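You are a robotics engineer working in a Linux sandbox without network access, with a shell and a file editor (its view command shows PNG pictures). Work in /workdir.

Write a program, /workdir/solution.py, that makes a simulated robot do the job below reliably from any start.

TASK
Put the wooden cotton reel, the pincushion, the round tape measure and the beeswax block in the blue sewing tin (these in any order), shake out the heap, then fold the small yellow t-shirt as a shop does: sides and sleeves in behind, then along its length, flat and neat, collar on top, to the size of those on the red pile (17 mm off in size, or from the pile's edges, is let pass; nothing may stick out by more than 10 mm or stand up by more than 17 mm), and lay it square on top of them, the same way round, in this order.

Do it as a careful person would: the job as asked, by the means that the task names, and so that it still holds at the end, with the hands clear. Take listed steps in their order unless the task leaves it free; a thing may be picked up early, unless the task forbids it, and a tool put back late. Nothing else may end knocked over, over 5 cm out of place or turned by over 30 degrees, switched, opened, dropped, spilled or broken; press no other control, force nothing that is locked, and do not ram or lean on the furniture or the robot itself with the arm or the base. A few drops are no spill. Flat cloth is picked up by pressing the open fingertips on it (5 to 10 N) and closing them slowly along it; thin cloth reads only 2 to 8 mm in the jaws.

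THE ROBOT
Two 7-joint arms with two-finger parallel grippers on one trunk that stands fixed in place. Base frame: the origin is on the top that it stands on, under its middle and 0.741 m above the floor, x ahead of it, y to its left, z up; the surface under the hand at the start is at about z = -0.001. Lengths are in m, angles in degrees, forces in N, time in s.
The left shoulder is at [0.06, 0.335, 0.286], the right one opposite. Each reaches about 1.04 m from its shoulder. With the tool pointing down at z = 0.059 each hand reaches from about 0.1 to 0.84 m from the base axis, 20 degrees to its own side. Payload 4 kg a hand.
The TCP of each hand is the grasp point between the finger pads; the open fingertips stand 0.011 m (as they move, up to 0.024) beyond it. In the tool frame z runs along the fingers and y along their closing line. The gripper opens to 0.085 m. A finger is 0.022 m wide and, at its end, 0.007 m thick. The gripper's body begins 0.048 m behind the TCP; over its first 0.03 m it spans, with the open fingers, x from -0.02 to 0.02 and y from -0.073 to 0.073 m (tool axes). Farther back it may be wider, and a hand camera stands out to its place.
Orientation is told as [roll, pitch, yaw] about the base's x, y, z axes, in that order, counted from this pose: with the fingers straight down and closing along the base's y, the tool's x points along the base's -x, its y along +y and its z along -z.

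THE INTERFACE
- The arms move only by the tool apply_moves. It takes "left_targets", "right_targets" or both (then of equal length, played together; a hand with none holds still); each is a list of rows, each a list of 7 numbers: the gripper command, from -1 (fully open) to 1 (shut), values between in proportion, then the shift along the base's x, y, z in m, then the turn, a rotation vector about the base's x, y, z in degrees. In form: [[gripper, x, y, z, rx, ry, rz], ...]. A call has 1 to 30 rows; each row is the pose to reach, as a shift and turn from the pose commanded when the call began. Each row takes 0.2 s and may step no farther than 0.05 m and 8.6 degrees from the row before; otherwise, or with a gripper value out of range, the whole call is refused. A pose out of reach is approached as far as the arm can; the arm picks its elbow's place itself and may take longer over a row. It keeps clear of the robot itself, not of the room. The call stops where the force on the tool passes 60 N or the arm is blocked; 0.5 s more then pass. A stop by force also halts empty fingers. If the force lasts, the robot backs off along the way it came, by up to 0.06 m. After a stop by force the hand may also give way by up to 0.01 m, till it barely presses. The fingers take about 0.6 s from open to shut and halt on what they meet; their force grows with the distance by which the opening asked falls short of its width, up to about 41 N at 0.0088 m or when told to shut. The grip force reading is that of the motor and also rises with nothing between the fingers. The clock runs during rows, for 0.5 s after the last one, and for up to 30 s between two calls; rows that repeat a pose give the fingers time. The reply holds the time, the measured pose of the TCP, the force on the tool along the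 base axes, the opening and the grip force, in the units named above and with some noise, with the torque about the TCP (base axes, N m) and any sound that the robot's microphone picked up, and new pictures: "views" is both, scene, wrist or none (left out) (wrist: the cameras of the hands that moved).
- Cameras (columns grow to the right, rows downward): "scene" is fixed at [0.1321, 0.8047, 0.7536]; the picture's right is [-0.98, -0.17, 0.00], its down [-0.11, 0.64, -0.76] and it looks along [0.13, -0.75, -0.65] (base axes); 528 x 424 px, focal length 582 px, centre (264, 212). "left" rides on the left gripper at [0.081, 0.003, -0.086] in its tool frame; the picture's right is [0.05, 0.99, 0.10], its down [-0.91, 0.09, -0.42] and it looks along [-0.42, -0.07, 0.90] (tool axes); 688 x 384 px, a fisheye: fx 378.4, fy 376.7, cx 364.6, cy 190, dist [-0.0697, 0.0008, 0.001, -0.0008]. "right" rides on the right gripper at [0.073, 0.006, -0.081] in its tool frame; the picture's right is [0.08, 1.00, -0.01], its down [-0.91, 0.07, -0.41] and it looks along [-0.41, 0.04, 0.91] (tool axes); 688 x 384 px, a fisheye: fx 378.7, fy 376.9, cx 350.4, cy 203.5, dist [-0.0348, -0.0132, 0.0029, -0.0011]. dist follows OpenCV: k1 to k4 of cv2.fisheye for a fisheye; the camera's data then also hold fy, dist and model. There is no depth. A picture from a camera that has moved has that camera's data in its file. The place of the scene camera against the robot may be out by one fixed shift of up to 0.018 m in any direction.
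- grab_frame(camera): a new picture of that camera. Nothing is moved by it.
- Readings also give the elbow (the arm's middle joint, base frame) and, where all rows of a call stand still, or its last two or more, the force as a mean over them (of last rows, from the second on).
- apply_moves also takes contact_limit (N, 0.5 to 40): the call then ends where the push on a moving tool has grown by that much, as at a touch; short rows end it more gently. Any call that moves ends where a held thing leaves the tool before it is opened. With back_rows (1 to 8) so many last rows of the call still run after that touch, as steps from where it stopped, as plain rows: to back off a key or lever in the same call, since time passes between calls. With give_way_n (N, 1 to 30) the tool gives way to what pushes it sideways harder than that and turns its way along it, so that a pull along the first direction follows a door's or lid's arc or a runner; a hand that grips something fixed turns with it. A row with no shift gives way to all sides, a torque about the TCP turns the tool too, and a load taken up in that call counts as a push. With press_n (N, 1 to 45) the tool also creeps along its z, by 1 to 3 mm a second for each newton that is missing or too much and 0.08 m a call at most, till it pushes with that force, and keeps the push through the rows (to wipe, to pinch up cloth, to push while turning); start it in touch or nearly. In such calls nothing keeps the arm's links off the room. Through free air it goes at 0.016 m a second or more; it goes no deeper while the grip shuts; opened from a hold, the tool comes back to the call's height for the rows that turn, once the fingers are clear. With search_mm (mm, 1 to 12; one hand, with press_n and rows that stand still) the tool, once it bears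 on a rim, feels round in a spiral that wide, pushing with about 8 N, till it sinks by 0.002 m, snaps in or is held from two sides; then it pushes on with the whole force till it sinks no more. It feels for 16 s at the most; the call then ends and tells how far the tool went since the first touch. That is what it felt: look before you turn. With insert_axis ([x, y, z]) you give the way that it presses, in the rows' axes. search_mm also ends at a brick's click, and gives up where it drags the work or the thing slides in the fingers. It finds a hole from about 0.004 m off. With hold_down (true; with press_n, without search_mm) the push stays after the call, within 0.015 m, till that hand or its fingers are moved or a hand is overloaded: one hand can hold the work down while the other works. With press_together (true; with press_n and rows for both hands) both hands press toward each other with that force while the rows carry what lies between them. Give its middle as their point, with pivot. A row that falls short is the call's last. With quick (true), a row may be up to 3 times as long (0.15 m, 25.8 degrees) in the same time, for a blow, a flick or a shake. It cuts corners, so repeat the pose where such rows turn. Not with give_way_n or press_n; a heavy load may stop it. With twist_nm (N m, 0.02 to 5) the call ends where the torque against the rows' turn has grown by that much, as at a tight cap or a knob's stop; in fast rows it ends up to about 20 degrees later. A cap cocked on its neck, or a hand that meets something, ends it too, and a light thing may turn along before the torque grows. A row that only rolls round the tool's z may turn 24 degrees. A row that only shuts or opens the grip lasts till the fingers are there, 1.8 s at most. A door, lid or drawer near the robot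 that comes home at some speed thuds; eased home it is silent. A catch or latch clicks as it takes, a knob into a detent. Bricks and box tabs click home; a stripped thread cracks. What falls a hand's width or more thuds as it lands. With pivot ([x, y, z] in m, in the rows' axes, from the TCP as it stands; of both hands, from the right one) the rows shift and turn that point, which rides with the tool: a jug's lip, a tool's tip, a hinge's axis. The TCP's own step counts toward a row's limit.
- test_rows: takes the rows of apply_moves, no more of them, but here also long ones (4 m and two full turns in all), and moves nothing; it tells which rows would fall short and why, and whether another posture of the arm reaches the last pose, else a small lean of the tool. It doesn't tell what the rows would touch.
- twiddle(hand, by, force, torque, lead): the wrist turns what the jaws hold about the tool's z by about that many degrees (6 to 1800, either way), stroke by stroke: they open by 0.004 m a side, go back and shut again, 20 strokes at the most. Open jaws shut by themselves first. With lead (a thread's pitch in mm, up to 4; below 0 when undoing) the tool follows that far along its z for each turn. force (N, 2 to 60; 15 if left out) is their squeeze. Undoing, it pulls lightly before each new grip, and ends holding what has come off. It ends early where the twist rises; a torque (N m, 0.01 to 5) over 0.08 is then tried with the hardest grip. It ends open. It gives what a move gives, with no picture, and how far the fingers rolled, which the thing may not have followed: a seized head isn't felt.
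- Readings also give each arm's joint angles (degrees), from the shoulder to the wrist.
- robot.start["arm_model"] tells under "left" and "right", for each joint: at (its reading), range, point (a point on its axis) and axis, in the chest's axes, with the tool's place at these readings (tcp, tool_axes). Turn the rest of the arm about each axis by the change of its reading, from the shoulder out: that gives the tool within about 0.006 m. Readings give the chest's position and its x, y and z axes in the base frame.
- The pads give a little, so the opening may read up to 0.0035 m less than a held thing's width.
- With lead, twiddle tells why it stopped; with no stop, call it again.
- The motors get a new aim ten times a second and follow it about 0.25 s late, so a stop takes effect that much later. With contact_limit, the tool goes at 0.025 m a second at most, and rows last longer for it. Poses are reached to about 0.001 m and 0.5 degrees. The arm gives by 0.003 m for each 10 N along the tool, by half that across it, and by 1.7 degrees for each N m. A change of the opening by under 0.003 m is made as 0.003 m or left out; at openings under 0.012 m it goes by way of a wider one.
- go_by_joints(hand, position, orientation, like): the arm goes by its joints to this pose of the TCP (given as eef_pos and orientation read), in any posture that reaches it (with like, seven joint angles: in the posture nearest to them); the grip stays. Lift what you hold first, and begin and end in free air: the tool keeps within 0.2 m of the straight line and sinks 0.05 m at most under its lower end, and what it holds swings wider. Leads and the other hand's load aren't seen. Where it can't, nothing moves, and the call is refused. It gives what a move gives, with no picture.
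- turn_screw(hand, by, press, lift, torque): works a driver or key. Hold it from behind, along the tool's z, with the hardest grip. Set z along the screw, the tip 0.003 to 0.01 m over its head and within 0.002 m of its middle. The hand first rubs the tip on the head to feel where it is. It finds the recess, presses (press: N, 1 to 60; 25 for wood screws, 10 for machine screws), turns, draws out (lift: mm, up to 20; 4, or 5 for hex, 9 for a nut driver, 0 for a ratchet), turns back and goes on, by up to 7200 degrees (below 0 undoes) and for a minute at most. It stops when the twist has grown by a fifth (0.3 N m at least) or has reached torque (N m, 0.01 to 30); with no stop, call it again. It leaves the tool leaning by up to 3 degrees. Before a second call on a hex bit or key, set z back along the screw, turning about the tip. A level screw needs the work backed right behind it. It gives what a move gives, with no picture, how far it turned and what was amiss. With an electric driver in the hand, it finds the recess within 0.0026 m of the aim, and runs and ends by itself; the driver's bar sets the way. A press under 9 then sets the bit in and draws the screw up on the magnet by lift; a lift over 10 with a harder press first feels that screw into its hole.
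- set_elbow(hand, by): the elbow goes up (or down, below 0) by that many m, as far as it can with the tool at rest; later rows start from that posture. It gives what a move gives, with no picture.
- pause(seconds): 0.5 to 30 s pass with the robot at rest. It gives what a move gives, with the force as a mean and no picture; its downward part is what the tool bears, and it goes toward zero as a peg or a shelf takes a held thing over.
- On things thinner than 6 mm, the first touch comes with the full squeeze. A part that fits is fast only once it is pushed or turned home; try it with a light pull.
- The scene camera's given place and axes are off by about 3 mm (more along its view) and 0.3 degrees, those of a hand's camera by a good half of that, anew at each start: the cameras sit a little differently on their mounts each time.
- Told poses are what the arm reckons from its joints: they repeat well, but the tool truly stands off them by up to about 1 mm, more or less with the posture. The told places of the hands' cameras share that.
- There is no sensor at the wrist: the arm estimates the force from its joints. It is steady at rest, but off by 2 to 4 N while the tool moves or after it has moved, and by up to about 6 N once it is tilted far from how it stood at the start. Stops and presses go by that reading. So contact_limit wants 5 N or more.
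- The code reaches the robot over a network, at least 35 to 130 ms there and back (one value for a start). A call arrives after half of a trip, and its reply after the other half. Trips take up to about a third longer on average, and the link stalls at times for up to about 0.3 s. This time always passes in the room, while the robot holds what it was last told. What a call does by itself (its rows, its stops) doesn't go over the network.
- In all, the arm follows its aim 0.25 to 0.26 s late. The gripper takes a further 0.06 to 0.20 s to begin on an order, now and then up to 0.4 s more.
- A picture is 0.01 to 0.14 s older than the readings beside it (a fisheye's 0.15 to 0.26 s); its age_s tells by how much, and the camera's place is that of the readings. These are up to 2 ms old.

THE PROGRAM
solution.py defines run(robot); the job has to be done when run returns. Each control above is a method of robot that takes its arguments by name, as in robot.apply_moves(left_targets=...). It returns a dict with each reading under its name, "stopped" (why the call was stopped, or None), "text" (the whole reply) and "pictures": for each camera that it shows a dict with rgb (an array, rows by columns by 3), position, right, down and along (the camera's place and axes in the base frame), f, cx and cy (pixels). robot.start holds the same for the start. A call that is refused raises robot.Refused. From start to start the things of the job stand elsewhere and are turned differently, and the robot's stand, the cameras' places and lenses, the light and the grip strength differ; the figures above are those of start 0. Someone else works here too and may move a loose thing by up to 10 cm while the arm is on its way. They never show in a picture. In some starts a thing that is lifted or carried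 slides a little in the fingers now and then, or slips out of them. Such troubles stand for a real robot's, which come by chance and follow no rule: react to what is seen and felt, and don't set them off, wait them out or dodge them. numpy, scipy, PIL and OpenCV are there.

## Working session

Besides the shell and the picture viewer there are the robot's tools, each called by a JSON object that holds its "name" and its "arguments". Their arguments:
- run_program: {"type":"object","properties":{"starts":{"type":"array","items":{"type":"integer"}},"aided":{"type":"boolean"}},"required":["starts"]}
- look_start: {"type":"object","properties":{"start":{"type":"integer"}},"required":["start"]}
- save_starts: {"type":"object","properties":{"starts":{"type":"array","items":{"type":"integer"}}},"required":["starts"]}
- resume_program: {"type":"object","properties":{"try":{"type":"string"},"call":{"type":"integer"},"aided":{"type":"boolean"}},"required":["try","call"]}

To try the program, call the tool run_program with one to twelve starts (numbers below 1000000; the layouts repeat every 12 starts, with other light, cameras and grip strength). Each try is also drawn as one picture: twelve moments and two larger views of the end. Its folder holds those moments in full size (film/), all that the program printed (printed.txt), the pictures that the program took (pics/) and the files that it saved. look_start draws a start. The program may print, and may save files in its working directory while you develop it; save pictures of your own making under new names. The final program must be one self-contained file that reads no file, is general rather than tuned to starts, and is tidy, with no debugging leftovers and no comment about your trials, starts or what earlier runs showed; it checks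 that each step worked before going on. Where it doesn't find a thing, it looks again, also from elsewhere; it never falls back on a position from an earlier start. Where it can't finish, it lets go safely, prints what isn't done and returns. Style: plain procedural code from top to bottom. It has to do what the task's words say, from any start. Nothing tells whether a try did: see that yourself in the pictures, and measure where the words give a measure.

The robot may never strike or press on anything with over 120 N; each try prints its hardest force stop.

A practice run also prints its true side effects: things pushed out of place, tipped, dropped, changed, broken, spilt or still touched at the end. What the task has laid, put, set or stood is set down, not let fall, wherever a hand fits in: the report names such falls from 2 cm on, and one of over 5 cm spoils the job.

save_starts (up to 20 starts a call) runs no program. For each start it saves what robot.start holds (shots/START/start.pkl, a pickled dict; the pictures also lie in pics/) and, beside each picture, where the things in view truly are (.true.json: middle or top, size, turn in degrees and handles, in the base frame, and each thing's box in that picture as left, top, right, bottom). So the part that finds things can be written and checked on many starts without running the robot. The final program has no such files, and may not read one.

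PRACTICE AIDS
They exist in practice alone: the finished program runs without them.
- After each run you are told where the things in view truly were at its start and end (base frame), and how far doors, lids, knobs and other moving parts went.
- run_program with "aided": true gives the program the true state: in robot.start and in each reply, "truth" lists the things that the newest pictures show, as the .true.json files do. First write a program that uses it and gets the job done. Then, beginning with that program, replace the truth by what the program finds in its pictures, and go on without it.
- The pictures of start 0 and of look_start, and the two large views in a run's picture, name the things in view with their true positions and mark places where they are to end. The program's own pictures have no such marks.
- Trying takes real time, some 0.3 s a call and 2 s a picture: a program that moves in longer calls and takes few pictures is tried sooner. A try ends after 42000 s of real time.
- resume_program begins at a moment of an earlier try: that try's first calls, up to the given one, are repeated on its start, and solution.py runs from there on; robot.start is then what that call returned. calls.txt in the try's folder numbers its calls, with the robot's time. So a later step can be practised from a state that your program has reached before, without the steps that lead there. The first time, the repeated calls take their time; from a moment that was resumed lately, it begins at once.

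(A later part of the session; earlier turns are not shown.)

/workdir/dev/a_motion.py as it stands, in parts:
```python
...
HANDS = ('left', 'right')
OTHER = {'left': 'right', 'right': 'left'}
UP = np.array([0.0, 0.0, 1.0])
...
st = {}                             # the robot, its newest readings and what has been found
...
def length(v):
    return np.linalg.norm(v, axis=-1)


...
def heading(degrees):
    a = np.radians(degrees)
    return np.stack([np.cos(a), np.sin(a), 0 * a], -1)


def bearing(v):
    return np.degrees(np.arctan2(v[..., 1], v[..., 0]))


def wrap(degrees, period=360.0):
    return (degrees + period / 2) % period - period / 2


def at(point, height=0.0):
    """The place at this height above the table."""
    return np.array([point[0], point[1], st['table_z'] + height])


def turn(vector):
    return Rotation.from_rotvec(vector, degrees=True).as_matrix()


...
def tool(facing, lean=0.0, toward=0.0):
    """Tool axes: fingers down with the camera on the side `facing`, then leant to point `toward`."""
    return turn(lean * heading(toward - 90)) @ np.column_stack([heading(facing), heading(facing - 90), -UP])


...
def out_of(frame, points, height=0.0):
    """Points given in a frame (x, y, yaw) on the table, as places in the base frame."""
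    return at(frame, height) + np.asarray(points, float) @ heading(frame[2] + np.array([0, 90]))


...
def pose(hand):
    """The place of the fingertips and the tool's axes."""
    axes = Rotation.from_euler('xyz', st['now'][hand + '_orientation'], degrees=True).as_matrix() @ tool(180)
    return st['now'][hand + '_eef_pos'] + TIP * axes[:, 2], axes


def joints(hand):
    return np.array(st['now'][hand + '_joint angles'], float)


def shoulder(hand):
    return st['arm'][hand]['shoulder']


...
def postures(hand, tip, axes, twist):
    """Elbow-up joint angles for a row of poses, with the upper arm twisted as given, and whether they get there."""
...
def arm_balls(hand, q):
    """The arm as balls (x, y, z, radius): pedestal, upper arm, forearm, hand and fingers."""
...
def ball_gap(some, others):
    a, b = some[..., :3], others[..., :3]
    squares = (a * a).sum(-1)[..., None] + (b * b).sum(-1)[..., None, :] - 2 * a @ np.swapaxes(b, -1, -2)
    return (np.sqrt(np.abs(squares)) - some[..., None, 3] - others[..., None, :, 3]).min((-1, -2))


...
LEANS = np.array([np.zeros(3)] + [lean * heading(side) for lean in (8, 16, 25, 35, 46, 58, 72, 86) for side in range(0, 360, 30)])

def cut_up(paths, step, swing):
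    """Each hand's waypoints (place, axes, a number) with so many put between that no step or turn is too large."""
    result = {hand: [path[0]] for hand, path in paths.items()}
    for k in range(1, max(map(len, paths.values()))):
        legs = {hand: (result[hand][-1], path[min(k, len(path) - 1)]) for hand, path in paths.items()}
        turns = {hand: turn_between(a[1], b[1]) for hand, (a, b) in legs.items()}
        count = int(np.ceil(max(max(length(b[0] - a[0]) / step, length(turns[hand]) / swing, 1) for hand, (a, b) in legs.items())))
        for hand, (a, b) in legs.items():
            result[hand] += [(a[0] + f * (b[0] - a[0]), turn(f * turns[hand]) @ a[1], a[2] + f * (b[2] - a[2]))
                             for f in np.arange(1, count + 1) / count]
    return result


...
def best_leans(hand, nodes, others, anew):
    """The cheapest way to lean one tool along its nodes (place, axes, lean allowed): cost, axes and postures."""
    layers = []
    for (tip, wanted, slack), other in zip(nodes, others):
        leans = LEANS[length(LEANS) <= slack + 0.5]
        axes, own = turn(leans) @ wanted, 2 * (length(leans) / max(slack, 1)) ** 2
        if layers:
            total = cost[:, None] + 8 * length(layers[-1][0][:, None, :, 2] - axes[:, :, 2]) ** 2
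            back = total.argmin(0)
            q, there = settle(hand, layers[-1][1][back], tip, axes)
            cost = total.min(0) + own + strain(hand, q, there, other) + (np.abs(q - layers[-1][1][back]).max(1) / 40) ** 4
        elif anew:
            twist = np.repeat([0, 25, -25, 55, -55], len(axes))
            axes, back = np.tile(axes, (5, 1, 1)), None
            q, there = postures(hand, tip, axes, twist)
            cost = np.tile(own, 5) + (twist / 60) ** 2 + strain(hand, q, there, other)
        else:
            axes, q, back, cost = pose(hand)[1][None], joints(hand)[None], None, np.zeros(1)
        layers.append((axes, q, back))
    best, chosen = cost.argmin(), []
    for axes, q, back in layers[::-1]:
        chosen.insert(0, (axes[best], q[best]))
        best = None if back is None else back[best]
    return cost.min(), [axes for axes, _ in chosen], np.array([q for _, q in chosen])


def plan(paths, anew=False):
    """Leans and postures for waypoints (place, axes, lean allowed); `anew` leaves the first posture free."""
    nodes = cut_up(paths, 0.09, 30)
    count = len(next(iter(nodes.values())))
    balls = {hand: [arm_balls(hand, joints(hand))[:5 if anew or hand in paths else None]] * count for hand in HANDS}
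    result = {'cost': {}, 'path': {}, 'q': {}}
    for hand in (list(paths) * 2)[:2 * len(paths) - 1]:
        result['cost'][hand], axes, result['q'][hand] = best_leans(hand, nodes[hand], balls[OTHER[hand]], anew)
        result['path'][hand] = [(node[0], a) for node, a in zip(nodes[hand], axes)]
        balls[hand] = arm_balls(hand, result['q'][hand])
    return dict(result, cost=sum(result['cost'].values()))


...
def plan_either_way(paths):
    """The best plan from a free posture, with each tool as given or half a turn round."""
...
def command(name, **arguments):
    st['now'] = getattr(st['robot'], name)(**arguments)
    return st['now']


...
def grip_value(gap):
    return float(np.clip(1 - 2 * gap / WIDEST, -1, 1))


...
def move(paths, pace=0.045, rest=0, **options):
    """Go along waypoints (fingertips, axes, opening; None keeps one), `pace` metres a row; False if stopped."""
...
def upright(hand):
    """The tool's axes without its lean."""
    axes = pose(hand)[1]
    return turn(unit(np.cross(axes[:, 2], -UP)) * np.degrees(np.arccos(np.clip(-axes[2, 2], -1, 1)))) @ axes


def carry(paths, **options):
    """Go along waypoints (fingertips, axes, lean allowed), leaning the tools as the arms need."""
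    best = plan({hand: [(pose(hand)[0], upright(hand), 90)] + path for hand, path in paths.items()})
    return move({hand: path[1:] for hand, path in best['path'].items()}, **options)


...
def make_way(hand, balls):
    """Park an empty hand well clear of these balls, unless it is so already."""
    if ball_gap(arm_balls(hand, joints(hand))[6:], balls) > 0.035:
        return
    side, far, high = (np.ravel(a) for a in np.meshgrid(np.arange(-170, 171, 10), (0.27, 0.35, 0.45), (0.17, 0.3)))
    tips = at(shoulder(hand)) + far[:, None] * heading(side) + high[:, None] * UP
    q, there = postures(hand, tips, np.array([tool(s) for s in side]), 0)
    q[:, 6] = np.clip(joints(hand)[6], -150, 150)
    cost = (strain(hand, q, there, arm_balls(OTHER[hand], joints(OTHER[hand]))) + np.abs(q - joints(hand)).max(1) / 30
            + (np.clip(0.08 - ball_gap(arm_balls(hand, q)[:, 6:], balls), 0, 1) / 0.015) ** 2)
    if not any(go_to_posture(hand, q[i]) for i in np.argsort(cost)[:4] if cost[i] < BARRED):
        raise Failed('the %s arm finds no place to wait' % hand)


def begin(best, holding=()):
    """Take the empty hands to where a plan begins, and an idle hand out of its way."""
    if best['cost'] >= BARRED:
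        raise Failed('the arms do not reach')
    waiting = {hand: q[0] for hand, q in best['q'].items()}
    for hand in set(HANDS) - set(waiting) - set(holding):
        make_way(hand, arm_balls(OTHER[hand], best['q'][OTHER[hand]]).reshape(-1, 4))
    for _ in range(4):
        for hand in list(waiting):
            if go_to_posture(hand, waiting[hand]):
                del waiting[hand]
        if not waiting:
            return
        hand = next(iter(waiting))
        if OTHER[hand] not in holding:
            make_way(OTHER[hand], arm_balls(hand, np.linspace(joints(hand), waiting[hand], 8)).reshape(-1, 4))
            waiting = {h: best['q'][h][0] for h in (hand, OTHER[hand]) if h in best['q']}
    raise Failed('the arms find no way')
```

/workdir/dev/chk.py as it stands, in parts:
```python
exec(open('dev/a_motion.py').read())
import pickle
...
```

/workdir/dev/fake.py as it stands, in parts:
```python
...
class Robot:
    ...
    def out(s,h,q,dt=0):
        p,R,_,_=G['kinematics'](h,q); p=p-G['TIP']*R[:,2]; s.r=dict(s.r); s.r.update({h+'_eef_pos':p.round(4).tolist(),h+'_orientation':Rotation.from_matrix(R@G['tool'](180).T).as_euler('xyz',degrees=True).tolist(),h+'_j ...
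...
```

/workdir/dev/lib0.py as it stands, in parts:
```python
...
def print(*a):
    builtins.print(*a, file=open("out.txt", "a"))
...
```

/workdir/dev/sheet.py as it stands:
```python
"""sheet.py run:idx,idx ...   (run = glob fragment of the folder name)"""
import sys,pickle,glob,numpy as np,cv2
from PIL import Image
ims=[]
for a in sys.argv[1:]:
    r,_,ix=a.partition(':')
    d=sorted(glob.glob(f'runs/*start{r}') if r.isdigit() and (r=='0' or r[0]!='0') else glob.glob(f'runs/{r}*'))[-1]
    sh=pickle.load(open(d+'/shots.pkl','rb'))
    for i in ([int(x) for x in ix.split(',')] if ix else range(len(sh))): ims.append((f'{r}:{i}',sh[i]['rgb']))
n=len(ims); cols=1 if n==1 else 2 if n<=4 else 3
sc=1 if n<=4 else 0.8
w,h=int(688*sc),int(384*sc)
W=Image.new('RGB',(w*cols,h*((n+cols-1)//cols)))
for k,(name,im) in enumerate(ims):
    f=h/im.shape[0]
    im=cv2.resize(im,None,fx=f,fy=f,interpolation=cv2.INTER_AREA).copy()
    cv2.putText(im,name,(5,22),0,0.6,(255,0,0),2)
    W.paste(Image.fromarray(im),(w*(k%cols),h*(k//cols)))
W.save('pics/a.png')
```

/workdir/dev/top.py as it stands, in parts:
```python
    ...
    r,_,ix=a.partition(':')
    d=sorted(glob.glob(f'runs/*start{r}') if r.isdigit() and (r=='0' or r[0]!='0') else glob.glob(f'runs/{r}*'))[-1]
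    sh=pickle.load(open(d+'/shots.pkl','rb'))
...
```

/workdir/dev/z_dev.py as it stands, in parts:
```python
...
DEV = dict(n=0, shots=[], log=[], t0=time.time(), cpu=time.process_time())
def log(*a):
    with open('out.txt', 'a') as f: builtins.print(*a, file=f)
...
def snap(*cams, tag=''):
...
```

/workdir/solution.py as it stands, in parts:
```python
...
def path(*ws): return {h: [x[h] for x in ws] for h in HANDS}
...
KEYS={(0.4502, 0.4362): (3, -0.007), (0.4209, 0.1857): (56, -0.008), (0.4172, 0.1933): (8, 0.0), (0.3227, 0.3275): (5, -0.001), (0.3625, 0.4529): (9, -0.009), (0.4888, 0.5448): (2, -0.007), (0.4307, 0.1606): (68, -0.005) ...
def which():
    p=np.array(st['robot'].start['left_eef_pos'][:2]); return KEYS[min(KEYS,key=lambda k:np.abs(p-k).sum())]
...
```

```bash
cd /workdir; python3 - <<'E'
s=open('dev/a_motion.py').read()
s=s.replace('''    """The cheapest way to lean one tool along its nodes (place, axes, lean allowed): cost, axes and postures."""''','''    """The cheapest way to lean one tool along its nodes (place, axes, lean allowed): cost, axes and postures.

    An allowance below zero keeps the closing line level, so that both fingertips touch together.
    """''')
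s=s.replace('''        leans = LEANS[length(LEANS) <= slack + 0.5]
        axes, own = turn(leans) @ wanted, 2 * (length(leans) / max(slack, 1)) ** 2''','''        leans = LEANS[(length(LEANS) <= abs(slack) + 0.5) & ((slack > 0) | (np.abs(LEANS[:, 0]) < 0.1))]
        axes, own = wanted @ turn(leans), 2 * (length(leans) / max(abs(slack), 1)) ** 2''')
s=s.replace('''def cut_up(paths, step, swing):
    """Each hand's waypoints (place, axes, a number) with so many put between that no step or turn is too large."""''','''def cut_up(paths, step, swing):
    """Each hand's waypoints (place, axes, a size) with so many put between that no step or turn is too large."""''')
s=s.replace('''turn(f * turns[hand]) @ a[1], a[2] + f * (b[2] - a[2]))
                             for f in np.arange(1, count + 1) / count]''','''turn(f * turns[hand]) @ a[1], (1 - f) * abs(a[2]) + f * abs(b[2]))
                             for f in np.arange(1, count) / count] + [b]''')
open('dev/a_motion.py','w').write(s)
E
cat > dev/mk.py <<'E'
import sys,pickle,glob,json,numpy as np,os
keys={}
if os.path.exists('dev/keys.pkl'): keys=pickle.load(open('dev/keys.pkl','rb'))
for f in glob.glob('shots/*/start.pkl'):
    n=int(f.split('/')[1])
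    if n in [v[0] for v in keys.values()]: continue
    s=pickle.load(open(f,'rb'))
    zt=[t['foot_top_z'][0] for c in ('scene','left','right') for t in json.load(open(f'shots/{n}/pics/000_{c}.true.json'))['things'] if t['name']=='mending board'][0]
    keys[tuple(s['left_eef_pos'][:2])]=(n,zt)
pickle.dump(keys,open('dev/keys.pkl','wb'))
L=pickle.load(open('dev/layouts.pkl','rb'))
lay={i:([float(x) for x in B-(0.17*u if i==5 else 0)]+[float(a+90)],{k:(t['centre'][:2]+[t['yaw']],t['size'][:2]+[t['foot_top_z'][1]-T['mending board']['foot_top_z'][0]]) for k,t in T.items() if k in('mending board','blue sewing tin','dark willow basket','wicker basket','folded red t-shirt')}) for i,(a,B,u,v,T) in L.items()}
src=''.join(open(f).read() for f in sys.argv[1:])
src+=f"\nKEYS={keys!r}\nLAY={lay!r}\ndef which():\n    p=np.array(st['robot'].start['left_eef_pos'][:2]); return KEYS[min(KEYS,key=lambda k:np.abs(p-k).sum())]\n"
s=pickle.load(open('shots/0/start.pkl','rb'))
src+=f"ARM0={ {k:s[k] for k in ('arm_model','chest position')}!r}\n"
open('solution.py','w').write(src); compile(src,'s','exec')
E
cat > dev/z_exp.py <<'E'
def layout(i, zt):
    global A
    st.update(table=np.array(LAY[i][0]), table_z=zt); A = st['table'][2] - 90
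    st['boxes'] = {k: (np.array(f), s) for k, (f, s) in LAY[i][1].items() if k != 'mending board'}
def T(u, v, h): return out_of(st['table'], (u, v), h)
def facing_of(hand): return float(bearing(upright(hand)[:, 0]))
def near(hand, facing): return facing_of(hand) + wrap(facing - facing_of(hand), 180)
def holding(): return [h for h in HANDS if st['gap'][h] == 0]
def pinch(spots, then={}, gap=0.04, push=7, close=6, look=False):
    """spots: hand -> (place, facing)"""
    old = dict(st['gap']); st['gap'].update({h: gap for h in spots})
    paths = {h: [(p + 0.13 * UP, tool(f), 46), (p + 0.05 * UP, tool(f), -35), (p, tool(f), -35)] + then.get(h, []) for h, (p, f) in spots.items()}
    best = plan_either_way(paths); st['gap'] = old
    log('pinch cost', round(best['cost'], 1))
    begin(best)
    if look: snap(*spots)
    move({h: [(*w[1], gap), (w[2][0] + 0.008 * UP, w[2][1])] for h, w in best['path'].items()})
    g = grip_value(gap)
    rows = [[g, 0, 0, 0, 0, 0, 0]] * 4 + [[g + (1 - g) * k / close, 0, 0, 0, 0, 0, 0] for k in range(1, close + 1)]
    for h in spots: st['gap'][h] = 0.0
    command('apply_moves', **{h + '_targets': rows for h in spots}, press_n=push)
    return {h: w[3:] for h, w in best['chosen'].items()}
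def release(*hands, gap=0.035, up=0.12):
    move({h: [(None, None, gap)] for h in hands})
    carry({h: [(pose(h)[0] + up * UP, upright(h), 46)] for h in hands})
def go(hand, p, axes, slack=0):
    begin(plan({hand: [(p, axes, slack)]}, True))
def overview(tag='over'):
    if 'left' in holding(): go('right', T(0.50, 0.40, 0.45), tool(A + 20, 10, A + 20)); return snap('right', tag=tag)
    if 'right' not in holding(): go('right', T(0.28, 0.30, 0.28), tool(A + 30))
    go('left', T(0.60, 0.40, 0.5), tool(A, 15, A)); return snap('left', tag=tag)
def own(i):
    s = DEV['shirt']; return np.array((s['own_corners'] + [s['neck']])[i])
def push_board():
    go('right', T(0.28, 0.30, 0.28), tool(A + 30))
    go('left', T(0.57, 0.40, 0.14), tool(A))
    tin = st['boxes'].pop('blue sewing tin')
    move({'left': [(T(0.57, 0.40, -0.0095),)]})
    move({'left': [(T(0.57, 0.225, -0.0095),)]}, pace=0.012)
    move({'left': [(T(0.57, 0.26, 0.0),), (T(0.62, 0.40, 0.2),)]})
    st['boxes']['tin'] = (tin[0] + 0.15 * heading(A), tin[1])
E
python3 - <<'E'
s=open('/workdir/dev/a_motion.py').read()
s=s.replace("[:5 if anew or hand in paths else None]] * count for hand in HANDS}","[:5 if hand in paths or anew and not holds(hand) else None]] * count\n             for hand in HANDS}")
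s=s.replace("def begin(best, holding=()):","def begin(best):")
s=s.replace("    for hand in set(HANDS) - set(waiting) - set(holding):\n","    for hand in set(HANDS) - set(waiting):\n")
s=s.replace('''        if OTHER[hand] not in holding:
            make_way(OTHER[hand], arm_balls(hand, np.linspace(joints(hand), waiting[hand], 8)).reshape(-1, 4))
            waiting = {''','''        make_way(OTHER[hand], arm_balls(hand, np.linspace(joints(hand), waiting[hand], 8)).reshape(-1, 4))
        waiting = {''')
s=s.replace("    if ball_gap(arm_balls(hand, joints(hand))[6:], balls) > 0.035:","    if holds(hand) or ball_gap(arm_balls(hand, joints(hand))[6:], balls) > 0.035:")
s=s.replace("def shoulder(hand):","def holds(hand):\n    return st['gap'][hand] == 0\n\n\ndef shoulder(hand):")
open('/workdir/dev/a_motion.py','w').write(s)
E
cat > dev/e.py <<'E'
def guess(i, p):
    return p if 'DRY' in globals() else own(i)
def hang(w, v, h, u0=0.585, lean=60):
    return {hand: [(T(u0 + s * w / 2, v, h), tool(FACE[hand]), lean)] for hand, s in zip(HANDS, (1, -1))}
def chain(*ps): return {h: sum((p[h] for p in ps), []) for h in ps[0]}
FACE = {}
def lift_and_lay(w, h=0.40, v0=0.44):
    FACE.update({hand: facing_of(hand) for hand in HANDS})
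    carry(chain({k: [(pose(k)[0] + 0.06 * UP, upright(k), 46)] for k in HANDS}, hang(w - 0.04, 0.38, h - 0.05), hang(w, 0.38, h)), rest=2)
    snap('scene')
    carry(chain(hang(w - 0.015, v0, h - 0.07), hang(w - 0.015, 0.265, 0.012, lean=35)))
def hems(hands, gap):
    c = {'left': guess(1, T(0.72, 0.45, 0)), 'right': guess(0, T(0.44, 0.41, 0))}
    f = bearing(c['left'] - c['right']); FACE.update(left=A + 90, right=A + 90)
    for h in set(HANDS) - set(hands): FACE[h] = near(h, A + 90)
    w = 0.275
    then = chain(hang(w, 0.36, 0.3, 0.575), hang(w, 0.33, 0.47, 0.575), hang(w, 0.23, 0.43, 0.575), hang(w, 0.23, 0.36, 0.575), hang(w, 0.33, 0.305, 0.575), hang(w, 0.5, 0.176, 0.575), hang(w, 0.615, 0.01, 0.575, 35))
    then.update(pinch({h: (at(c[h]), f) for h in hands}, then if len(hands) == 2 else {}, gap=gap, look=True))
    carry({h: p[:2] for h, p in then.items()}, rest=2); snap('scene')
    carry({h: p[2:] for h, p in then.items()})
    release(*HANDS); overview()
def lift(hand, h=0.58, u=0.55, v=0.42, f=None):
    f = facing_of(hand) if f is None else f
    carry({hand: [(pose(hand)[0] + 0.1 * UP, upright(hand), 46), (T(u, v, h), tool(f), 86)]}, rest=2)
def tail(gap, i=0):
    carry({'left': [(T(0.46, 0.45, 0.5), upright('left'), 86), (T(0.80, 0.33, 0.24), upright('left'), 60)]})
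    go('right', T(0.45, 0.40, 0.25), tool(A + 45)); snap('right')
    p = guess(i, T(0.5, 0.44, 0))
    pinch({'right': (at(p), bearing(pose('left')[0] - p) - 90)}, gap=gap, look=True)
def in_air(hand, p, toward):
    d = heading(toward)
    best = plan({hand: [(p - 0.1 * d, tool(toward, 80, toward), 25), (p + 0.015 * d, tool(toward, 80, toward), 25)]}, True)
    log('air cost', best['cost']); begin(best); snap(hand)
    return best['path'][hand][-1][1]
def main():
    n, zt = which(); layout(8, zt)
    push_board(); snap('left')
    gap = 0.026 if n == 92 else 0.04
    if n == 68:
        pinch({'left': (at(own(4), 0.005), 0)}); lift('left', 0.45, 0.55, 0.45); snap('scene')
        carry({'left': [(T(0.5, 0.55, 0.39), upright('left'), 60), (T(0.80, 0.25, 0.02), upright('left'), 46)]})
        release('left'); overview(); return hems(HANDS, gap)
    if n == 80:
        p = at([0.135, 0.0], 0.056); go('right', p + 0.13 * UP, tool(60), 25); move({'right': [(p,), (p, None, 0.0)]})
        lift('right', 0.40, 0.62, 0.40); snap('scene')
        carry({'right': [(T(0.68, 0.38, 0.29), upright('right'), 60), (T(0.44, 0.42, 0.16), upright('right'), 46)]})
        overview(); p = guess(2, T(0.66, 0.38, 0))
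        pinch({'left': (at(p), A)}, look=True); release('right'); go('right', T(0.28, 0.30, 0.28), tool(A + 30))
    else: pinch({'left': (at(own(2)), -90)}, gap=gap)
    if n == 32:
        lift('left', 0.72, 0.70, 0.44); snap('scene', 'left')
        a = in_air('right', guess(0, T(0.7, 0.44, 0.22)), A + 100); p = guess(0, T(0.7, 0.44, 0.22)) + 0.015 * a[:, 2] - 0.004 * UP
        move({'right': [(p, a), (p, a, 0.0)]})
        carry({'left': [(T(0.78, 0.40, 0.45), upright('left'), 86)], 'right': [(T(0.55, 0.42, 0.45), upright('right'), 86)]})
        move({'left': [(None, None, 0.07)]}); carry({'left': [(T(0.95, 0.36, 0.40), upright('left'), 86)]})
        lift('right', 0.62, 0.56, 0.40)
        go('left', T(0.85, 0.33, 0.38), tool(A - 100, 85, A - 100), 25); snap('left', 'scene')
        p = guess(1, T(0.6, 0.4, 0.3)); a = in_air('left', p, A - 100); p = guess(1, p) + 0.01 * a[:, 2]
        move({'left': [(p, a), (p, a, 0.0)]}); snap('left')
        return
    lift('left'); snap('scene')
    if n == 56:
        for f in (-90, 0, 90):
            if f != -90: lift('left', f=f)
            carry({'left': [(T(0.42, 0.50, 0.5), upright('left'), 86), (T(0.93, 0.27, 0.03), upright('left'), 46)]}); overview(); go('right', T(0.25, 0.28, 0.28), tool(A + 30))
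        return
    tail(gap)
    if n == 44:
        release('left'); go('left', T(0.95, 0.3, 0.3), tool(A))
        f0 = facing_of('right')
        for f in (A - 45, A + 45, A + 135):
            lift('right', 0.56, 0.58, 0.40, f=f)
            carry({'right': [(T(0.82, 0.3, 0.48), upright('right'), 86), (T(0.38, 0.48, 0.03), upright('right'), 46)]}); overview(); go('left', T(1.05, 0.4, 0.3), tool(A))
        return
    lift_and_lay(0.465, 0.38, 0.48)
    if n == 20:
        release('left'); overview(); p = guess(3, T(0.46, 0.53, 0))
        pinch({'left': (at(p), A + 90)}, look=True); lift_and_lay(0.27, 0.50, 0.5)
        release('left'); overview(); return hems(['left'], gap)
    release('right'); overview(); p = guess(3, T(0.46, 0.53, 0))
    pinch({'right': (at(p), A + 90)}, look=True, gap=gap); lift_and_lay(0.455)
    release(*HANDS); overview(); hems(HANDS, gap)
E
cat > dev/b.sh <<'E'
#!/bin/bash
cd /workdir; python3 dev/mk.py dev/a_motion.py dev/z_dev.py dev/z_exp.py dev/e.py
for s in "$@"; do echo -n "$s: "; python3 dev/fake.py $s; grep -E "cost|cpu|Error|Failed|line .* in (main|hems|tail|lift|lift_and_lay|overview)" /tmp/dry/out.txt | sed 's/|.*//; s/File.*py", //' | tr '\n' ';' | cut -c1-420; echo; done
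E
chmod +x dev/b.sh; dev/b.sh 8 20 32 44 56 68 80
```

```text
8: [51] snap#12 left over top 0.111 open 0.21 own [[0.179, -0.104, 0.001], [0.174, -0.031, 0.001], [0.283, 0.022, 0.001], [0.098, -0.076, 0.001]] neck [0
pinch cost 0.0;pinch cost 0.1;pinch cost 0.9;pinch cost 12.9;[38] go_by 0s t 85.9 +4.0 cpu 0.6 ;

20: [48] snap#11 left over top 0.106 open 0.21 own [[0.179, -0.104, -0.004], [0.174, -0.031, -0.004], [0.283, 0.022, -0.004], [0.098, -0.076, -0.004]] nec
pinch cost 0.0;pinch cost 0.2;pinch cost 0.0;pinch cost 0.2;

32: [27] snap#7 left  top 0.108 open 0.21 own [[0.179, -0.104, -0.002], [0.174, -0.031, -0.002], [0.283, 0.022, -0.003], [0.098, -0.076, -0.003]] neck [0.
pinch cost 0.0;air cost 2.3282349382297283;air cost 0.0009663523238120464;

44: [42] go_by 0s t 128.1 +4.0 | l [0.436 0.44  0.3  ] lean 0 gap 0.035 F [0.0, 0.0, 0.0] q [-17, 12, 0, 90, 0, 78, 30]
pinch cost 0.0;pinch cost 0.1;

56: [25] go_by 0s t 76.3 +4.0 | r [ 0.363 -0.365  0.272] lean 0 gap 0.0851 F [0.0, 0.0, 0.0] q [-7, 1, 0, 108, 0, 71, 23]
pinch cost 0.0;

68: [31] snap#6 left over top 0.106 open 0.21 own [[0.179, -0.104, -0.004], [0.174, -0.031, -0.004], [0.283, 0.022, -0.004], [0.098, -0.076, -0.004]] neck
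pinch cost 0.3;pinch cost 13.5;[18] go_by 0s t 45.5 +4.0 cpu 1.0 ;

80: 
  line 562, in main;  line 541, in lift;    raise Failed('an arm has no room for its move');Failed: an arm has no room for its move;
```

```bash
cd /workdir; python3 - <<'E'
s=open('dev/e.py').read()
s=s.replace("    then.update(pinch(","    if hands: then.update(pinch(")
s=s.replace("snap('left')\n        return\n","snap('left')\n        return hems([], gap)\n")
s=s.replace("        p = at([0.135, 0.0], 0.056);","        go('left', T(0.95, 0.3, 0.3), tool(A)); p = at([0.135, 0.0], 0.056);")
open('dev/e.py','w').write(s)
E
dev/b.sh 32 80
```

```text
32: [35] snap#9 left over top 0.108 open 0.21 own [[0.179, -0.104, -0.002], [0.174, -0.031, -0.002], [0.283, 0.022, -0.003], [0.098, -0.076, -0.003]] neck
pinch cost 0.0;air cost 2.3282349382297283;air cost 0.0009663523238120464;

80: [65] snap#15 left over top 0.103 open 0.21 own [[0.179, -0.104, -0.007], [0.174, -0.031, -0.007], [0.283, 0.022, -0.008], [0.098, -0.076, -0.008]] nec
pinch cost 0.0;pinch cost 0.3;pinch cost 1.0;pinch cost 13.8;[52] go_by 0s t 120.4 +4.0 cpu 1.1 ;
```

{"name": "run_program", "arguments": {"starts": [8,20,32,44,56,68,80,92], "aided": true}}

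```text
start 8: the program ran to its end; ended at 140 s after 51 calls; force stops 0; side effects: notions board was pushed out of place; picture: runs/015_start8/film.png
truly, at the start (base frame, m): wooden cotton reel middle [0.518, -0.006, 0.032], turned -38.0 degrees; blue sewing tin inside top [0.421, -0.092, 0.015], turned 76.0 degrees; pincushion middle [0.519, 0.073, 0.031], turned 48.0 degrees; round tape measure middle [0.454, 0.085, 0.02], turned 134.0 degrees; beeswax block middle [0.406, 0.021, 0.021], turned -32.0 degrees; small yellow t-shirt middle [0.178, -0.023, 0.032], its own corners (two of the hem, then the upper outer ends) [[0.179, -0.104, 0.001], [0.174, -0.031, 0.001], [0.283, 0.022, 0.001], [0.098, -0.076, 0.001]], the middle of its top edge [0.205, 0.061, 0.006], 21% lying open; blue sewing tin middle [0.421, -0.092, 0.029], turned 76.0 degrees; mending board middle [0.451, -0.027, 0.006], turned -110.0 degrees; folded red t-shirt middle [0.273, 0.348, 0.031], turned -115.0 degrees; folded red t-shirt middle [0.271, 0.339, 0.01], turned -117.0 degrees; dark willow basket middle [0.268, -0.4, 0.038], turned -14.0 degrees
truly, at the end (base frame, m): wooden cotton reel middle [0.668, -0.028, 0.032], turned -32.0 degrees; blue sewing tin inside top [0.58, -0.124, 0.015], turned 81.0 degrees; pincushion middle [0.661, 0.051, 0.031], turned 54.0 degrees; round tape measure middle [0.594, 0.055, 0.02], turned 140.0 degrees; beeswax block middle [0.554, -0.013, 0.021], turned -26.0 degrees; small yellow t-shirt middle [0.324, -0.017, 0.007], its own corners (two of the hem, then the upper outer ends) [[0.081, -0.119, 0.003], [0.149, 0.169, 0.002], [0.468, 0.149, 0.01], [0.356, -0.193, 0.009]], the middle of its top edge [0.495, -0.049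, 0.002], 86% lying open; dark willow basket middle [0.268, -0.4, 0.038], turned -14.0 degrees; blue sewing tin middle [0.58, -0.124, 0.029], turned 81.0 degrees

start 20: the program ran to its end; ended at 133 s after 49 calls; force stops 0; side effects: notions board was pushed out of place; picture: runs/015_start20/film.png
truly, at the start (base frame, m): wooden cotton reel middle [0.518, -0.006, 0.027], turned -38.0 degrees; blue sewing tin inside top [0.421, -0.092, 0.01], turned 76.0 degrees; pincushion middle [0.519, 0.073, 0.026], turned 48.0 degrees; round tape measure middle [0.454, 0.085, 0.015], turned 134.0 degrees; beeswax block middle [0.406, 0.021, 0.016], turned -32.0 degrees; small yellow t-shirt middle [0.178, -0.023, 0.027], its own corners (two of the hem, then the upper outer ends) [[0.179, -0.104, -0.004], [0.174, -0.031, -0.004], [0.283, 0.022, -0.004], [0.098, -0.076, -0.004]], the middle of its top edge [0.205, 0.061, 0.0], 21% lying open; blue sewing tin middle [0.421, -0.092, 0.023], turned 76.0 degrees; mending board middle [0.451, -0.027, 0.0], turned -110.0 degrees; folded red t-shirt middle [0.273, 0.348, 0.026], turned -115.0 degrees; dark willow basket middle [0.268, -0.4, 0.032], turned -14.0 degrees; folded red t-shirt middle [0.271, 0.339, 0.005], turned -117.0 degrees
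truly, at the end (base frame, m): wooden cotton reel middle [0.669, -0.027, 0.027], turned -31.0 degrees; blue sewing tin inside top [0.582, -0.124, 0.01], turned 82.0 degrees; pincushion middle [0.662, 0.052, 0.026], turned 54.0 degrees; round tape measure middle [0.595, 0.056, 0.015], turned 141.0 degrees; beeswax block middle [0.555, -0.013, 0.016], turned -25.0 degrees; small yellow t-shirt middle [0.38, 0.116, 0.016], its own corners (two of the hem, then the upper outer ends) [[0.307, 0.041, 0.007], [0.26, 0.117, 0.001], [0.307, 0.114, 0.001], [0.484, 0.076, 0.003]], the middle of its top edge [0.404, 0.166, 0.002], 26% lying open; dark willow basket middle [0.268, -0.4, 0.032], turned -14.0 degrees; blue sewing tin middle [0.582, -0.124, 0.023], turned 82.0 degrees

start 32: the program ran to its end; ended at 99 s after 34 calls; force stops 0; side effects: notions board was pushed out of place; picture: runs/015_start32/film.png
truly, at the start (base frame, m): wooden cotton reel middle [0.518, -0.006, 0.028], turned -38.0 degrees; blue sewing tin inside top [0.421, -0.092, 0.011], turned 76.0 degrees; pincushion middle [0.519, 0.073, 0.027], turned 48.0 degrees; round tape measure middle [0.454, 0.085, 0.016], turned 134.0 degrees; beeswax block middle [0.406, 0.021, 0.017], turned -32.0 degrees; small yellow t-shirt middle [0.178, -0.023, 0.028], its own corners (two of the hem, then the upper outer ends) [[0.179, -0.104, -0.002], [0.174, -0.031, -0.002], [0.283, 0.022, -0.003], [0.098, -0.076, -0.003]], the middle of its top edge [0.205, 0.061, 0.002], 21% lying open; blue sewing tin middle [0.421, -0.092, 0.025], turned 76.0 degrees; folded red t-shirt middle [0.273, 0.348, 0.027], turned -115.0 degrees; folded red t-shirt middle [0.271, 0.339, 0.006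], turned -117.0 degrees; mending board middle [0.451, -0.027, 0.002], turned -110.0 degrees
truly, at the end (base frame, m): wooden cotton reel middle [0.67, -0.028, 0.028], turned -32.0 degrees; blue sewing tin inside top [0.582, -0.123, 0.011], turned 82.0 degrees; pincushion middle [0.662, 0.051, 0.027], turned 54.0 degrees; round tape measure middle [0.596, 0.056, 0.016], turned 140.0 degrees; beeswax block middle [0.556, -0.012, 0.017], turned -26.0 degrees; small yellow t-shirt middle [0.158, 0.142, 0.02], its own corners (two of the hem, then the upper outer ends) [[0.097, -0.11, -0.002], [0.161, 0.119, -0.003], [0.182, 0.215, 0.002], [0.219, 0.117, -0.003]], the middle of its top edge [0.2, 0.234, 0.006], 25% lying open; dark willow basket middle [0.268, -0.4, 0.034], turned -14.0 degrees; blue sewing tin middle [0.582, -0.123, 0.025], turned 82.0 degrees

start 44: the program ran to its end; ended at 128 s after 42 calls; force stops 0; side effects: notions board was pushed out of place; mended tee is still touched; picture: runs/015_start44/film.png
truly, at the start (base frame, m): wooden cotton reel middle [0.518, -0.006, 0.032], turned -38.0 degrees; blue sewing tin inside top [0.421, -0.092, 0.015], turned 75.0 degrees; pincushion middle [0.52, 0.073, 0.031], turned 48.0 degrees; round tape measure middle [0.454, 0.085, 0.02], turned 134.0 degrees; beeswax block middle [0.406, 0.021, 0.021], turned -32.0 degrees; small yellow t-shirt middle [0.178, -0.023, 0.031], its own corners (two of the hem, then the upper outer ends) [[0.179, -0.104, 0.001], [0.174, -0.031, 0.001], [0.283, 0.022, 0.001], [0.098, -0.076, 0.001]], the middle of its top edge [0.205, 0.061, 0.005], 21% lying open; blue sewing tin middle [0.421, -0.092, 0.028], turned 75.0 degrees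; mending board middle [0.451, -0.027, 0.005], turned -110.0 degrees; folded red t-shirt middle [0.273, 0.348, 0.031], turned -115.0 degrees; folded red t-shirt middle [0.271, 0.338, 0.01], turned -117.0 degrees; dark willow basket middle [0.268, -0.4, 0.037], turned -14.0 degrees
truly, at the end (base frame, m): wooden cotton reel middle [0.669, -0.028, 0.032], turned -32.0 degrees; blue sewing tin inside top [0.581, -0.124, 0.015], turned 82.0 degrees; pincushion middle [0.662, 0.051, 0.031], turned 54.0 degrees; round tape measure middle [0.595, 0.056, 0.02], turned 141.0 degrees; beeswax block middle [0.555, -0.013, 0.021], turned -25.0 degrees; small yellow t-shirt middle [0.37, -0.014, 0.011], its own corners (two of the hem, then the upper outer ends) [[0.201, -0.193, 0.03], [0.246, 0.04, 0.001], [0.434, 0.048, 0.005], [0.443, -0.013, 0.001]], the middle of its top edge [0.414, 0.153, 0.016], 40% lying open; dark willow basket middle [0.268, -0.4, 0.037], turned -14.0 degrees; blue shorts middle [0.458, 0.633, 0.052], its own corners (two of the hem, then the upper outer ends) [[0.52, 0.644, 0.021], [0.424, 0.701, 0.021], [0.426, 0.729, 0.045], [0.55, 0.674, 0.024]], the middle of its top edge [0.399, 0.696, 0.065], 20% lying open; folded red t-shirt middle [0.273, 0.348, 0.031], turned -115.0 degrees; wicker basket middle [0.449, 0.638, 0.037], turned -41.0 degrees; folded red t-shirt middle [0.271, 0.338, 0.01], turned -117.0 degrees; blue sewing tin middle [0.581, -0.124, 0.028], turned 82.0 degrees; mending board middle [0.604, -0.056, 0.005], turned -104.0 degrees

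start 56: the program ran to its end; ended at 90 s after 25 calls; force stops 0; side effects: notions board was pushed out of place; mended tee is still touched; picture: runs/015_start56/film.png
truly, at the start (base frame, m): wooden cotton reel middle [0.518, -0.006, 0.024], turned -38.0 degrees; blue sewing tin inside top [0.421, -0.092, 0.007], turned 76.0 degrees; pincushion middle [0.519, 0.073, 0.023], turned 48.0 degrees; round tape measure middle [0.454, 0.085, 0.012], turned 134.0 degrees; beeswax block middle [0.406, 0.021, 0.013], turned -32.0 degrees; small yellow t-shirt middle [0.178, -0.023, 0.023], its own corners (two of the hem, then the upper outer ends) [[0.179, -0.104, -0.007], [0.174, -0.031, -0.007], [0.283, 0.022, -0.007], [0.098, -0.076, -0.007]], the middle of its top edge [0.205, 0.061, -0.003], 21% lying open; blue sewing tin middle [0.421, -0.092, 0.02], turned 76.0 degrees; folded red t-shirt middle [0.273, 0.348, 0.023], turned -115.0 degrees; folded red t-shirt middle [0.271, 0.339, 0.002], turned -117.0 degrees; mending board middle [0.451, -0.027, -0.003], turned -110.0 degrees; dark willow basket middle [0.268, -0.4, 0.029], turned -14.0 degrees
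truly, at the end (base frame, m): wooden cotton reel middle [0.669, -0.028, 0.024], turned -32.0 degrees; blue sewing tin inside top [0.581, -0.124, 0.007], turned 82.0 degrees; pincushion middle [0.662, 0.051, 0.023], turned 54.0 degrees; round tape measure middle [0.595, 0.056, 0.012], turned 140.0 degrees; beeswax block middle [0.555, -0.013, 0.013], turned -25.0 degrees; small yellow t-shirt middle [0.368, 0.111, 0.006], its own corners (two of the hem, then the upper outer ends) [[0.176, -0.014, -0.005], [0.278, 0.098, 0.017], [0.533, 0.295, 0.026], [0.258, -0.055, 0.004]], the middle of its top edge [0.418, 0.084, 0.007], 38% lying open; folded red t-shirt middle [0.273, 0.348, 0.023], turned -115.0 degrees; folded red t-shirt middle [0.271, 0.339, 0.002], turned -117.0 degrees; dark willow basket middle [0.268, -0.4, 0.029], turned -14.0 degrees; blue shorts middle [0.458, 0.633, 0.044], its own corners (two of the hem, then the upper outer ends) [[0.519, 0.644, 0.013], [0.424, 0.701, 0.013], [0.426, 0.729, 0.037], [0.55, 0.674, 0.016]], the middle of its top edge [0.399, 0.696, 0.057], 20% lying open; wicker basket middle [0.449, 0.638, 0.029], turned -41.0 degrees; mending board middle [0.604, -0.056, -0.003], turned -104.0 degrees; blue sewing tin middle [0.581, -0.124, 0.02], turned 82.0 degrees

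start 68: the program ran to its end; ended at 114 s after 31 calls; force stops 0; side effects: notions board was pushed out of place; picture: runs/015_start68/film.png
truly, at the start (base frame, m): wooden cotton reel middle [0.518, -0.006, 0.027], turned -38.0 degrees; blue sewing tin inside top [0.421, -0.092, 0.01], turned 76.0 degrees; pincushion middle [0.519, 0.073, 0.026], turned 48.0 degrees; round tape measure middle [0.454, 0.085, 0.015], turned 134.0 degrees; beeswax block middle [0.406, 0.021, 0.016], turned -32.0 degrees; small yellow t-shirt middle [0.178, -0.023, 0.026], its own corners (two of the hem, then the upper outer ends) [[0.179, -0.104, -0.004], [0.174, -0.031, -0.004], [0.283, 0.022, -0.004], [0.098, -0.076, -0.004]], the middle of its top edge [0.205, 0.061, 0.0], 21% lying open; blue sewing tin middle [0.421, -0.092, 0.023], turned 76.0 degrees; mending board middle [0.451, -0.027, 0.0], turned -110.0 degrees; folded red t-shirt middle [0.273, 0.348, 0.026], turned -115.0 degrees; dark willow basket middle [0.268, -0.4, 0.032], turned -14.0 degrees; folded red t-shirt middle [0.271, 0.339, 0.005], turned -117.0 degrees
truly, at the end (base frame, m): wooden cotton reel middle [0.669, -0.028, 0.027], turned -32.0 degrees; blue sewing tin inside top [0.581, -0.123, 0.01], turned 81.0 degrees; pincushion middle [0.662, 0.051, 0.026], turned 54.0 degrees; round tape measure middle [0.595, 0.056, 0.015], turned 140.0 degrees; beeswax block middle [0.555, -0.012, 0.016], turned -26.0 degrees; small yellow t-shirt middle [0.323, -0.123, 0.011], its own corners (two of the hem, then the upper outer ends) [[0.088, -0.105, 0.012], [0.318, -0.217, 0.021], [0.49, -0.01, 0.002], [0.375, -0.216, 0.025]], the middle of its top edge [0.346, -0.122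, -0.004], 36% lying open; dark willow basket middle [0.268, -0.4, 0.032], turned -14.0 degrees; blue sewing tin middle [0.581, -0.123, 0.023], turned 81.0 degrees

start 80: the program ran to its end; ended at 180 s after 65 calls; force stops 0; side effects: notions board was pushed out of place; picture: runs/015_start80/film.png
truly, at the start (base frame, m): wooden cotton reel middle [0.518, -0.006, 0.023], turned -38.0 degrees; blue sewing tin inside top [0.421, -0.092, 0.006], turned 76.0 degrees; pincushion middle [0.519, 0.073, 0.022], turned 48.0 degrees; round tape measure middle [0.454, 0.085, 0.011], turned 134.0 degrees; beeswax block middle [0.406, 0.021, 0.012], turned -32.0 degrees; small yellow t-shirt middle [0.178, -0.023, 0.023], its own corners (two of the hem, then the upper outer ends) [[0.179, -0.104, -0.007], [0.174, -0.031, -0.007], [0.283, 0.022, -0.008], [0.098, -0.076, -0.008]], the middle of its top edge [0.205, 0.061, -0.003], 21% lying open; blue sewing tin middle [0.421, -0.092, 0.02], turned 76.0 degrees; mending board middle [0.451, -0.027, -0.003], turned -110.0 degrees; folded red t-shirt middle [0.273, 0.348, 0.023], turned -115.0 degrees; folded red t-shirt middle [0.271, 0.339, 0.001], turned -117.0 degrees; dark willow basket middle [0.268, -0.4, 0.029], turned -14.0 degrees
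truly, at the end (base frame, m): wooden cotton reel middle [0.669, -0.027, 0.023], turned -32.0 degrees; blue sewing tin inside top [0.581, -0.123, 0.006], turned 82.0 degrees; pincushion middle [0.661, 0.052, 0.022], turned 54.0 degrees; round tape measure middle [0.595, 0.056, 0.011], turned 140.0 degrees; beeswax block middle [0.555, -0.012, 0.012], turned -25.0 degrees; small yellow t-shirt middle [0.252, 0.131, 0.011], its own corners (two of the hem, then the upper outer ends) [[0.252, 0.088, -0.005], [0.146, 0.164, -0.007], [0.348, 0.214, -0.006], [0.387, 0.156, 0.008]], the middle of its top edge [0.151, 0.155, 0.013], 30% lying open; dark willow basket middle [0.268, -0.4, 0.029], turned -14.0 degrees; blue sewing tin middle [0.581, -0.123, 0.02], turned 82.0 degrees

start 92: the program ran to its end; ended at 147 s after 51 calls; force stops 0; side effects: notions board was pushed out of place; picture: runs/015_start92/film.png
truly, at the start (base frame, m): wooden cotton reel middle [0.518, -0.006, 0.029], turned -38.0 degrees; blue sewing tin inside top [0.421, -0.092, 0.012], turned 76.0 degrees; pincushion middle [0.519, 0.073, 0.028], turned 48.0 degrees; round tape measure middle [0.454, 0.085, 0.017], turned 134.0 degrees; beeswax block middle [0.406, 0.021, 0.018], turned -32.0 degrees; small yellow t-shirt middle [0.178, -0.023, 0.029], its own corners (two of the hem, then the upper outer ends) [[0.179, -0.104, -0.001], [0.174, -0.031, -0.001], [0.283, 0.022, -0.002], [0.098, -0.076, -0.002]], the middle of its top edge [0.205, 0.061, 0.003], 21% lying open; blue sewing tin middle [0.421, -0.092, 0.026], turned 76.0 degrees; mending board middle [0.451, -0.027, 0.003], turned -110.0 degrees; folded red t-shirt middle [0.273, 0.348, 0.029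], turned -115.0 degrees; folded red t-shirt middle [0.271, 0.339, 0.007], turned -117.0 degrees; dark willow basket middle [0.268, -0.4, 0.035], turned -14.0 degrees
truly, at the end (base frame, m): wooden cotton reel middle [0.669, -0.027, 0.029], turned -31.0 degrees; blue sewing tin inside top [0.581, -0.123, 0.012], turned 82.0 degrees; pincushion middle [0.662, 0.052, 0.028], turned 54.0 degrees; round tape measure middle [0.595, 0.057, 0.017], turned 141.0 degrees; beeswax block middle [0.555, -0.012, 0.018], turned -25.0 degrees; small yellow t-shirt middle [0.267, -0.125, 0.014], its own corners (two of the hem, then the upper outer ends) [[0.155, -0.146, -0.001], [0.298, -0.111, -0.001], [0.39, -0.105, -0.002], [0.195, -0.147, 0.0]], the middle of its top edge [0.369, -0.2, -0.001], 31% lying open; dark willow basket middle [0.268, -0.4, 0.035], turned -14.0 degrees; blue sewing tin middle [0.581, -0.123, 0.026], turned 82.0 degrees
```

```bash
cd /workdir; cat > dev/gaps.py <<'E'
import sys,glob,re
for d in sorted(glob.glob(f'/workdir/runs/{sys.argv[1]}*')):
    last={}; s=''
    for l in open(d+'/out.txt'):
        for h,g in re.findall(r'\| (\w) .*?gap ([\d.]+)',l):
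            g=float(g)*1000
            if (g<15 or last.get(h,99)<15) and abs(g-last.get(h,99))>0.5: s+=f' {l.split()[0][1:-1]}{h}:{g:.1f}' if g<15 else f' {h}-'
            last[h]=g
        if '!!' in l: s+=' !'+l.strip()[3:50]
        if 'real total' in l: s+=' '+l.strip()
    print(d[14:],s)
E
python3 dev/gaps.py 015; python3 dev/top.py 0.35 0.0019 0 015_start8:2,5,8,12 015_start92:2,5,8,12 015_start20:5,8 015_start80:8,11
```

```text
015_start20  9l:2.6 18r:0.0 l- 30l:6.3 !stopped in row 16 (right hand): the held thing  l- 41l:2.3 l- r- real total 1076
015_start32  9l:2.9 10l:2.3 15r:1.6 l- 25l:8.5 l- r- real total 843
015_start44  9l:2.9 18r:2.4 l- real total 1214
015_start56  9l:2.7 real total 820
015_start68  9l:4.1 l- 23l:8.4 23r:3.5 24l:0.0 !stopped in row 8 (left hand): the held thing le l- r- real total 630
015_start8  9l:2.9 18r:2.3 r- 29r:7.3 l- r- 43l:1.6 43r:5.7 44r:2.1 l- r- real total 1110
015_start80  9r:4.8 20l:2.3 r- 32r:1.6 r- 43r:4.8 l- r- 57l:8.1 57r:8.5 58l:7.5 58r:0.0 !stopped in row 10 (right hand): the held thing  60l:6.8 l- r- real total 1474
015_start92  9l:2.0 18r:0.0 r- 29r:2.3 l- r- 43l:0.0 43r:3.6 !stopped in row 3 (left hand): the held thing le l- r- real total 1177
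```

View /workdir/pics/a.png

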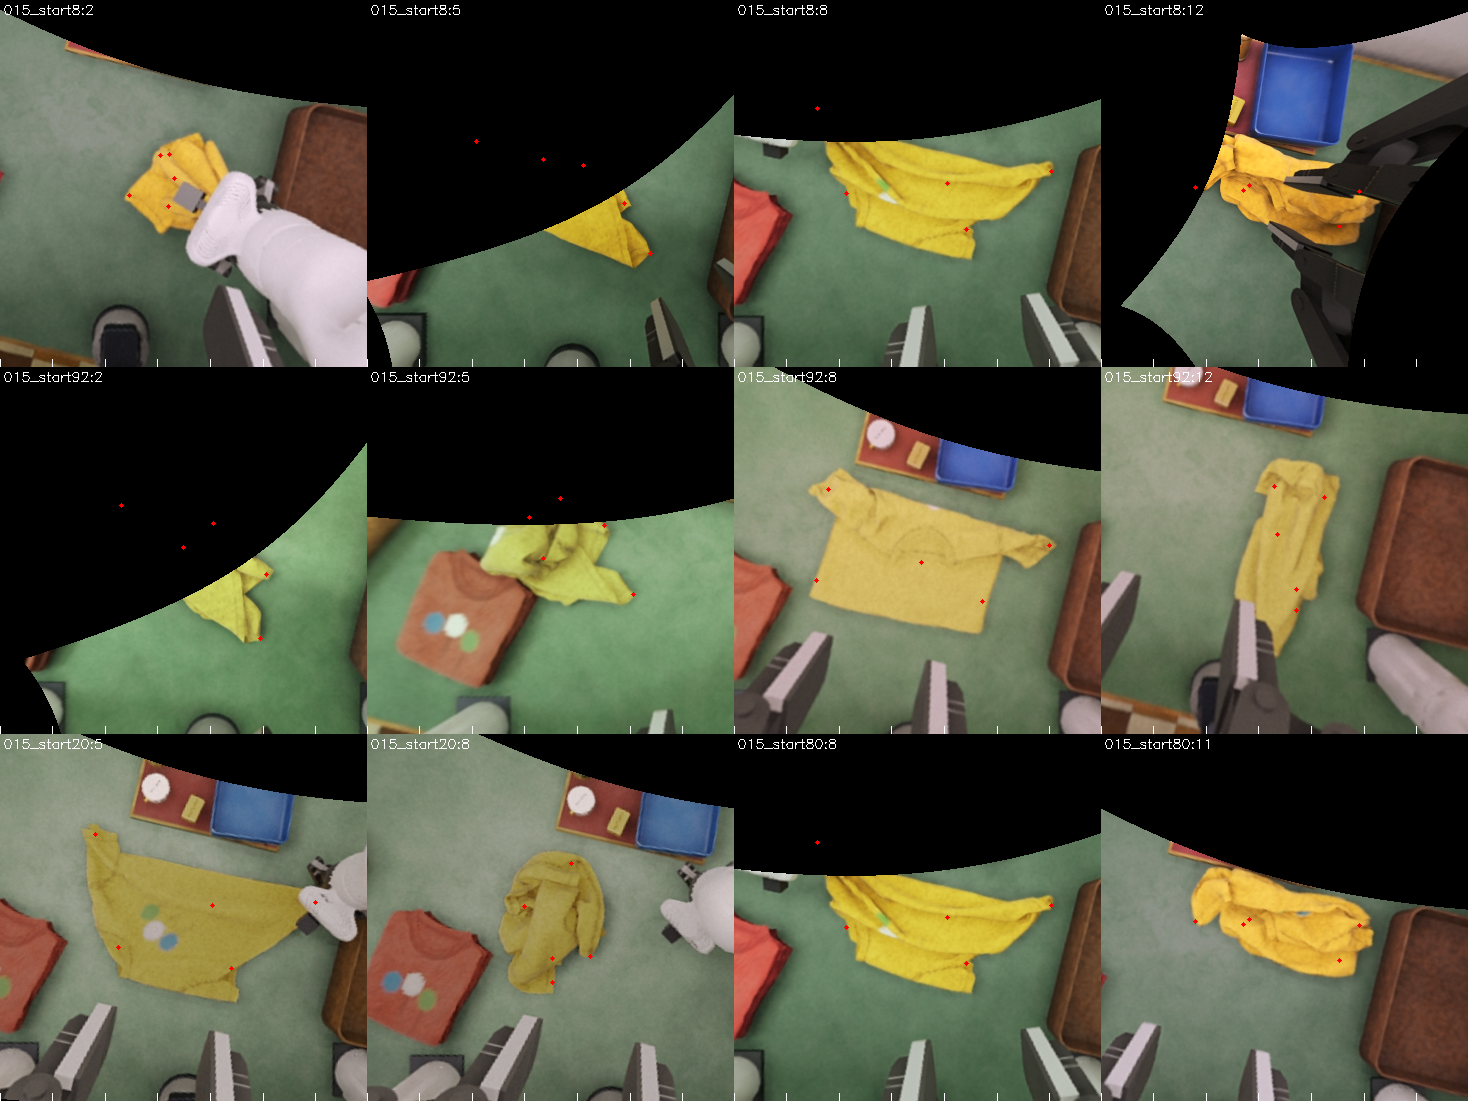

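```bash
cd /workdir; sed -i "s/else glob.glob(f'runs\/{r}\*'))/else glob.glob('runs\/'+r.replace('.','_start')) or glob.glob(f'runs\/{r}*'))/" dev/top.py dev/sheet.py; python3 dev/top.py 0.35 0.0019 0 015.8:5,8,12 015.68:2 015.44:4,5,6 015.56:2,3,4 015.20:2 015.8:2
```

```text
(no output)
```

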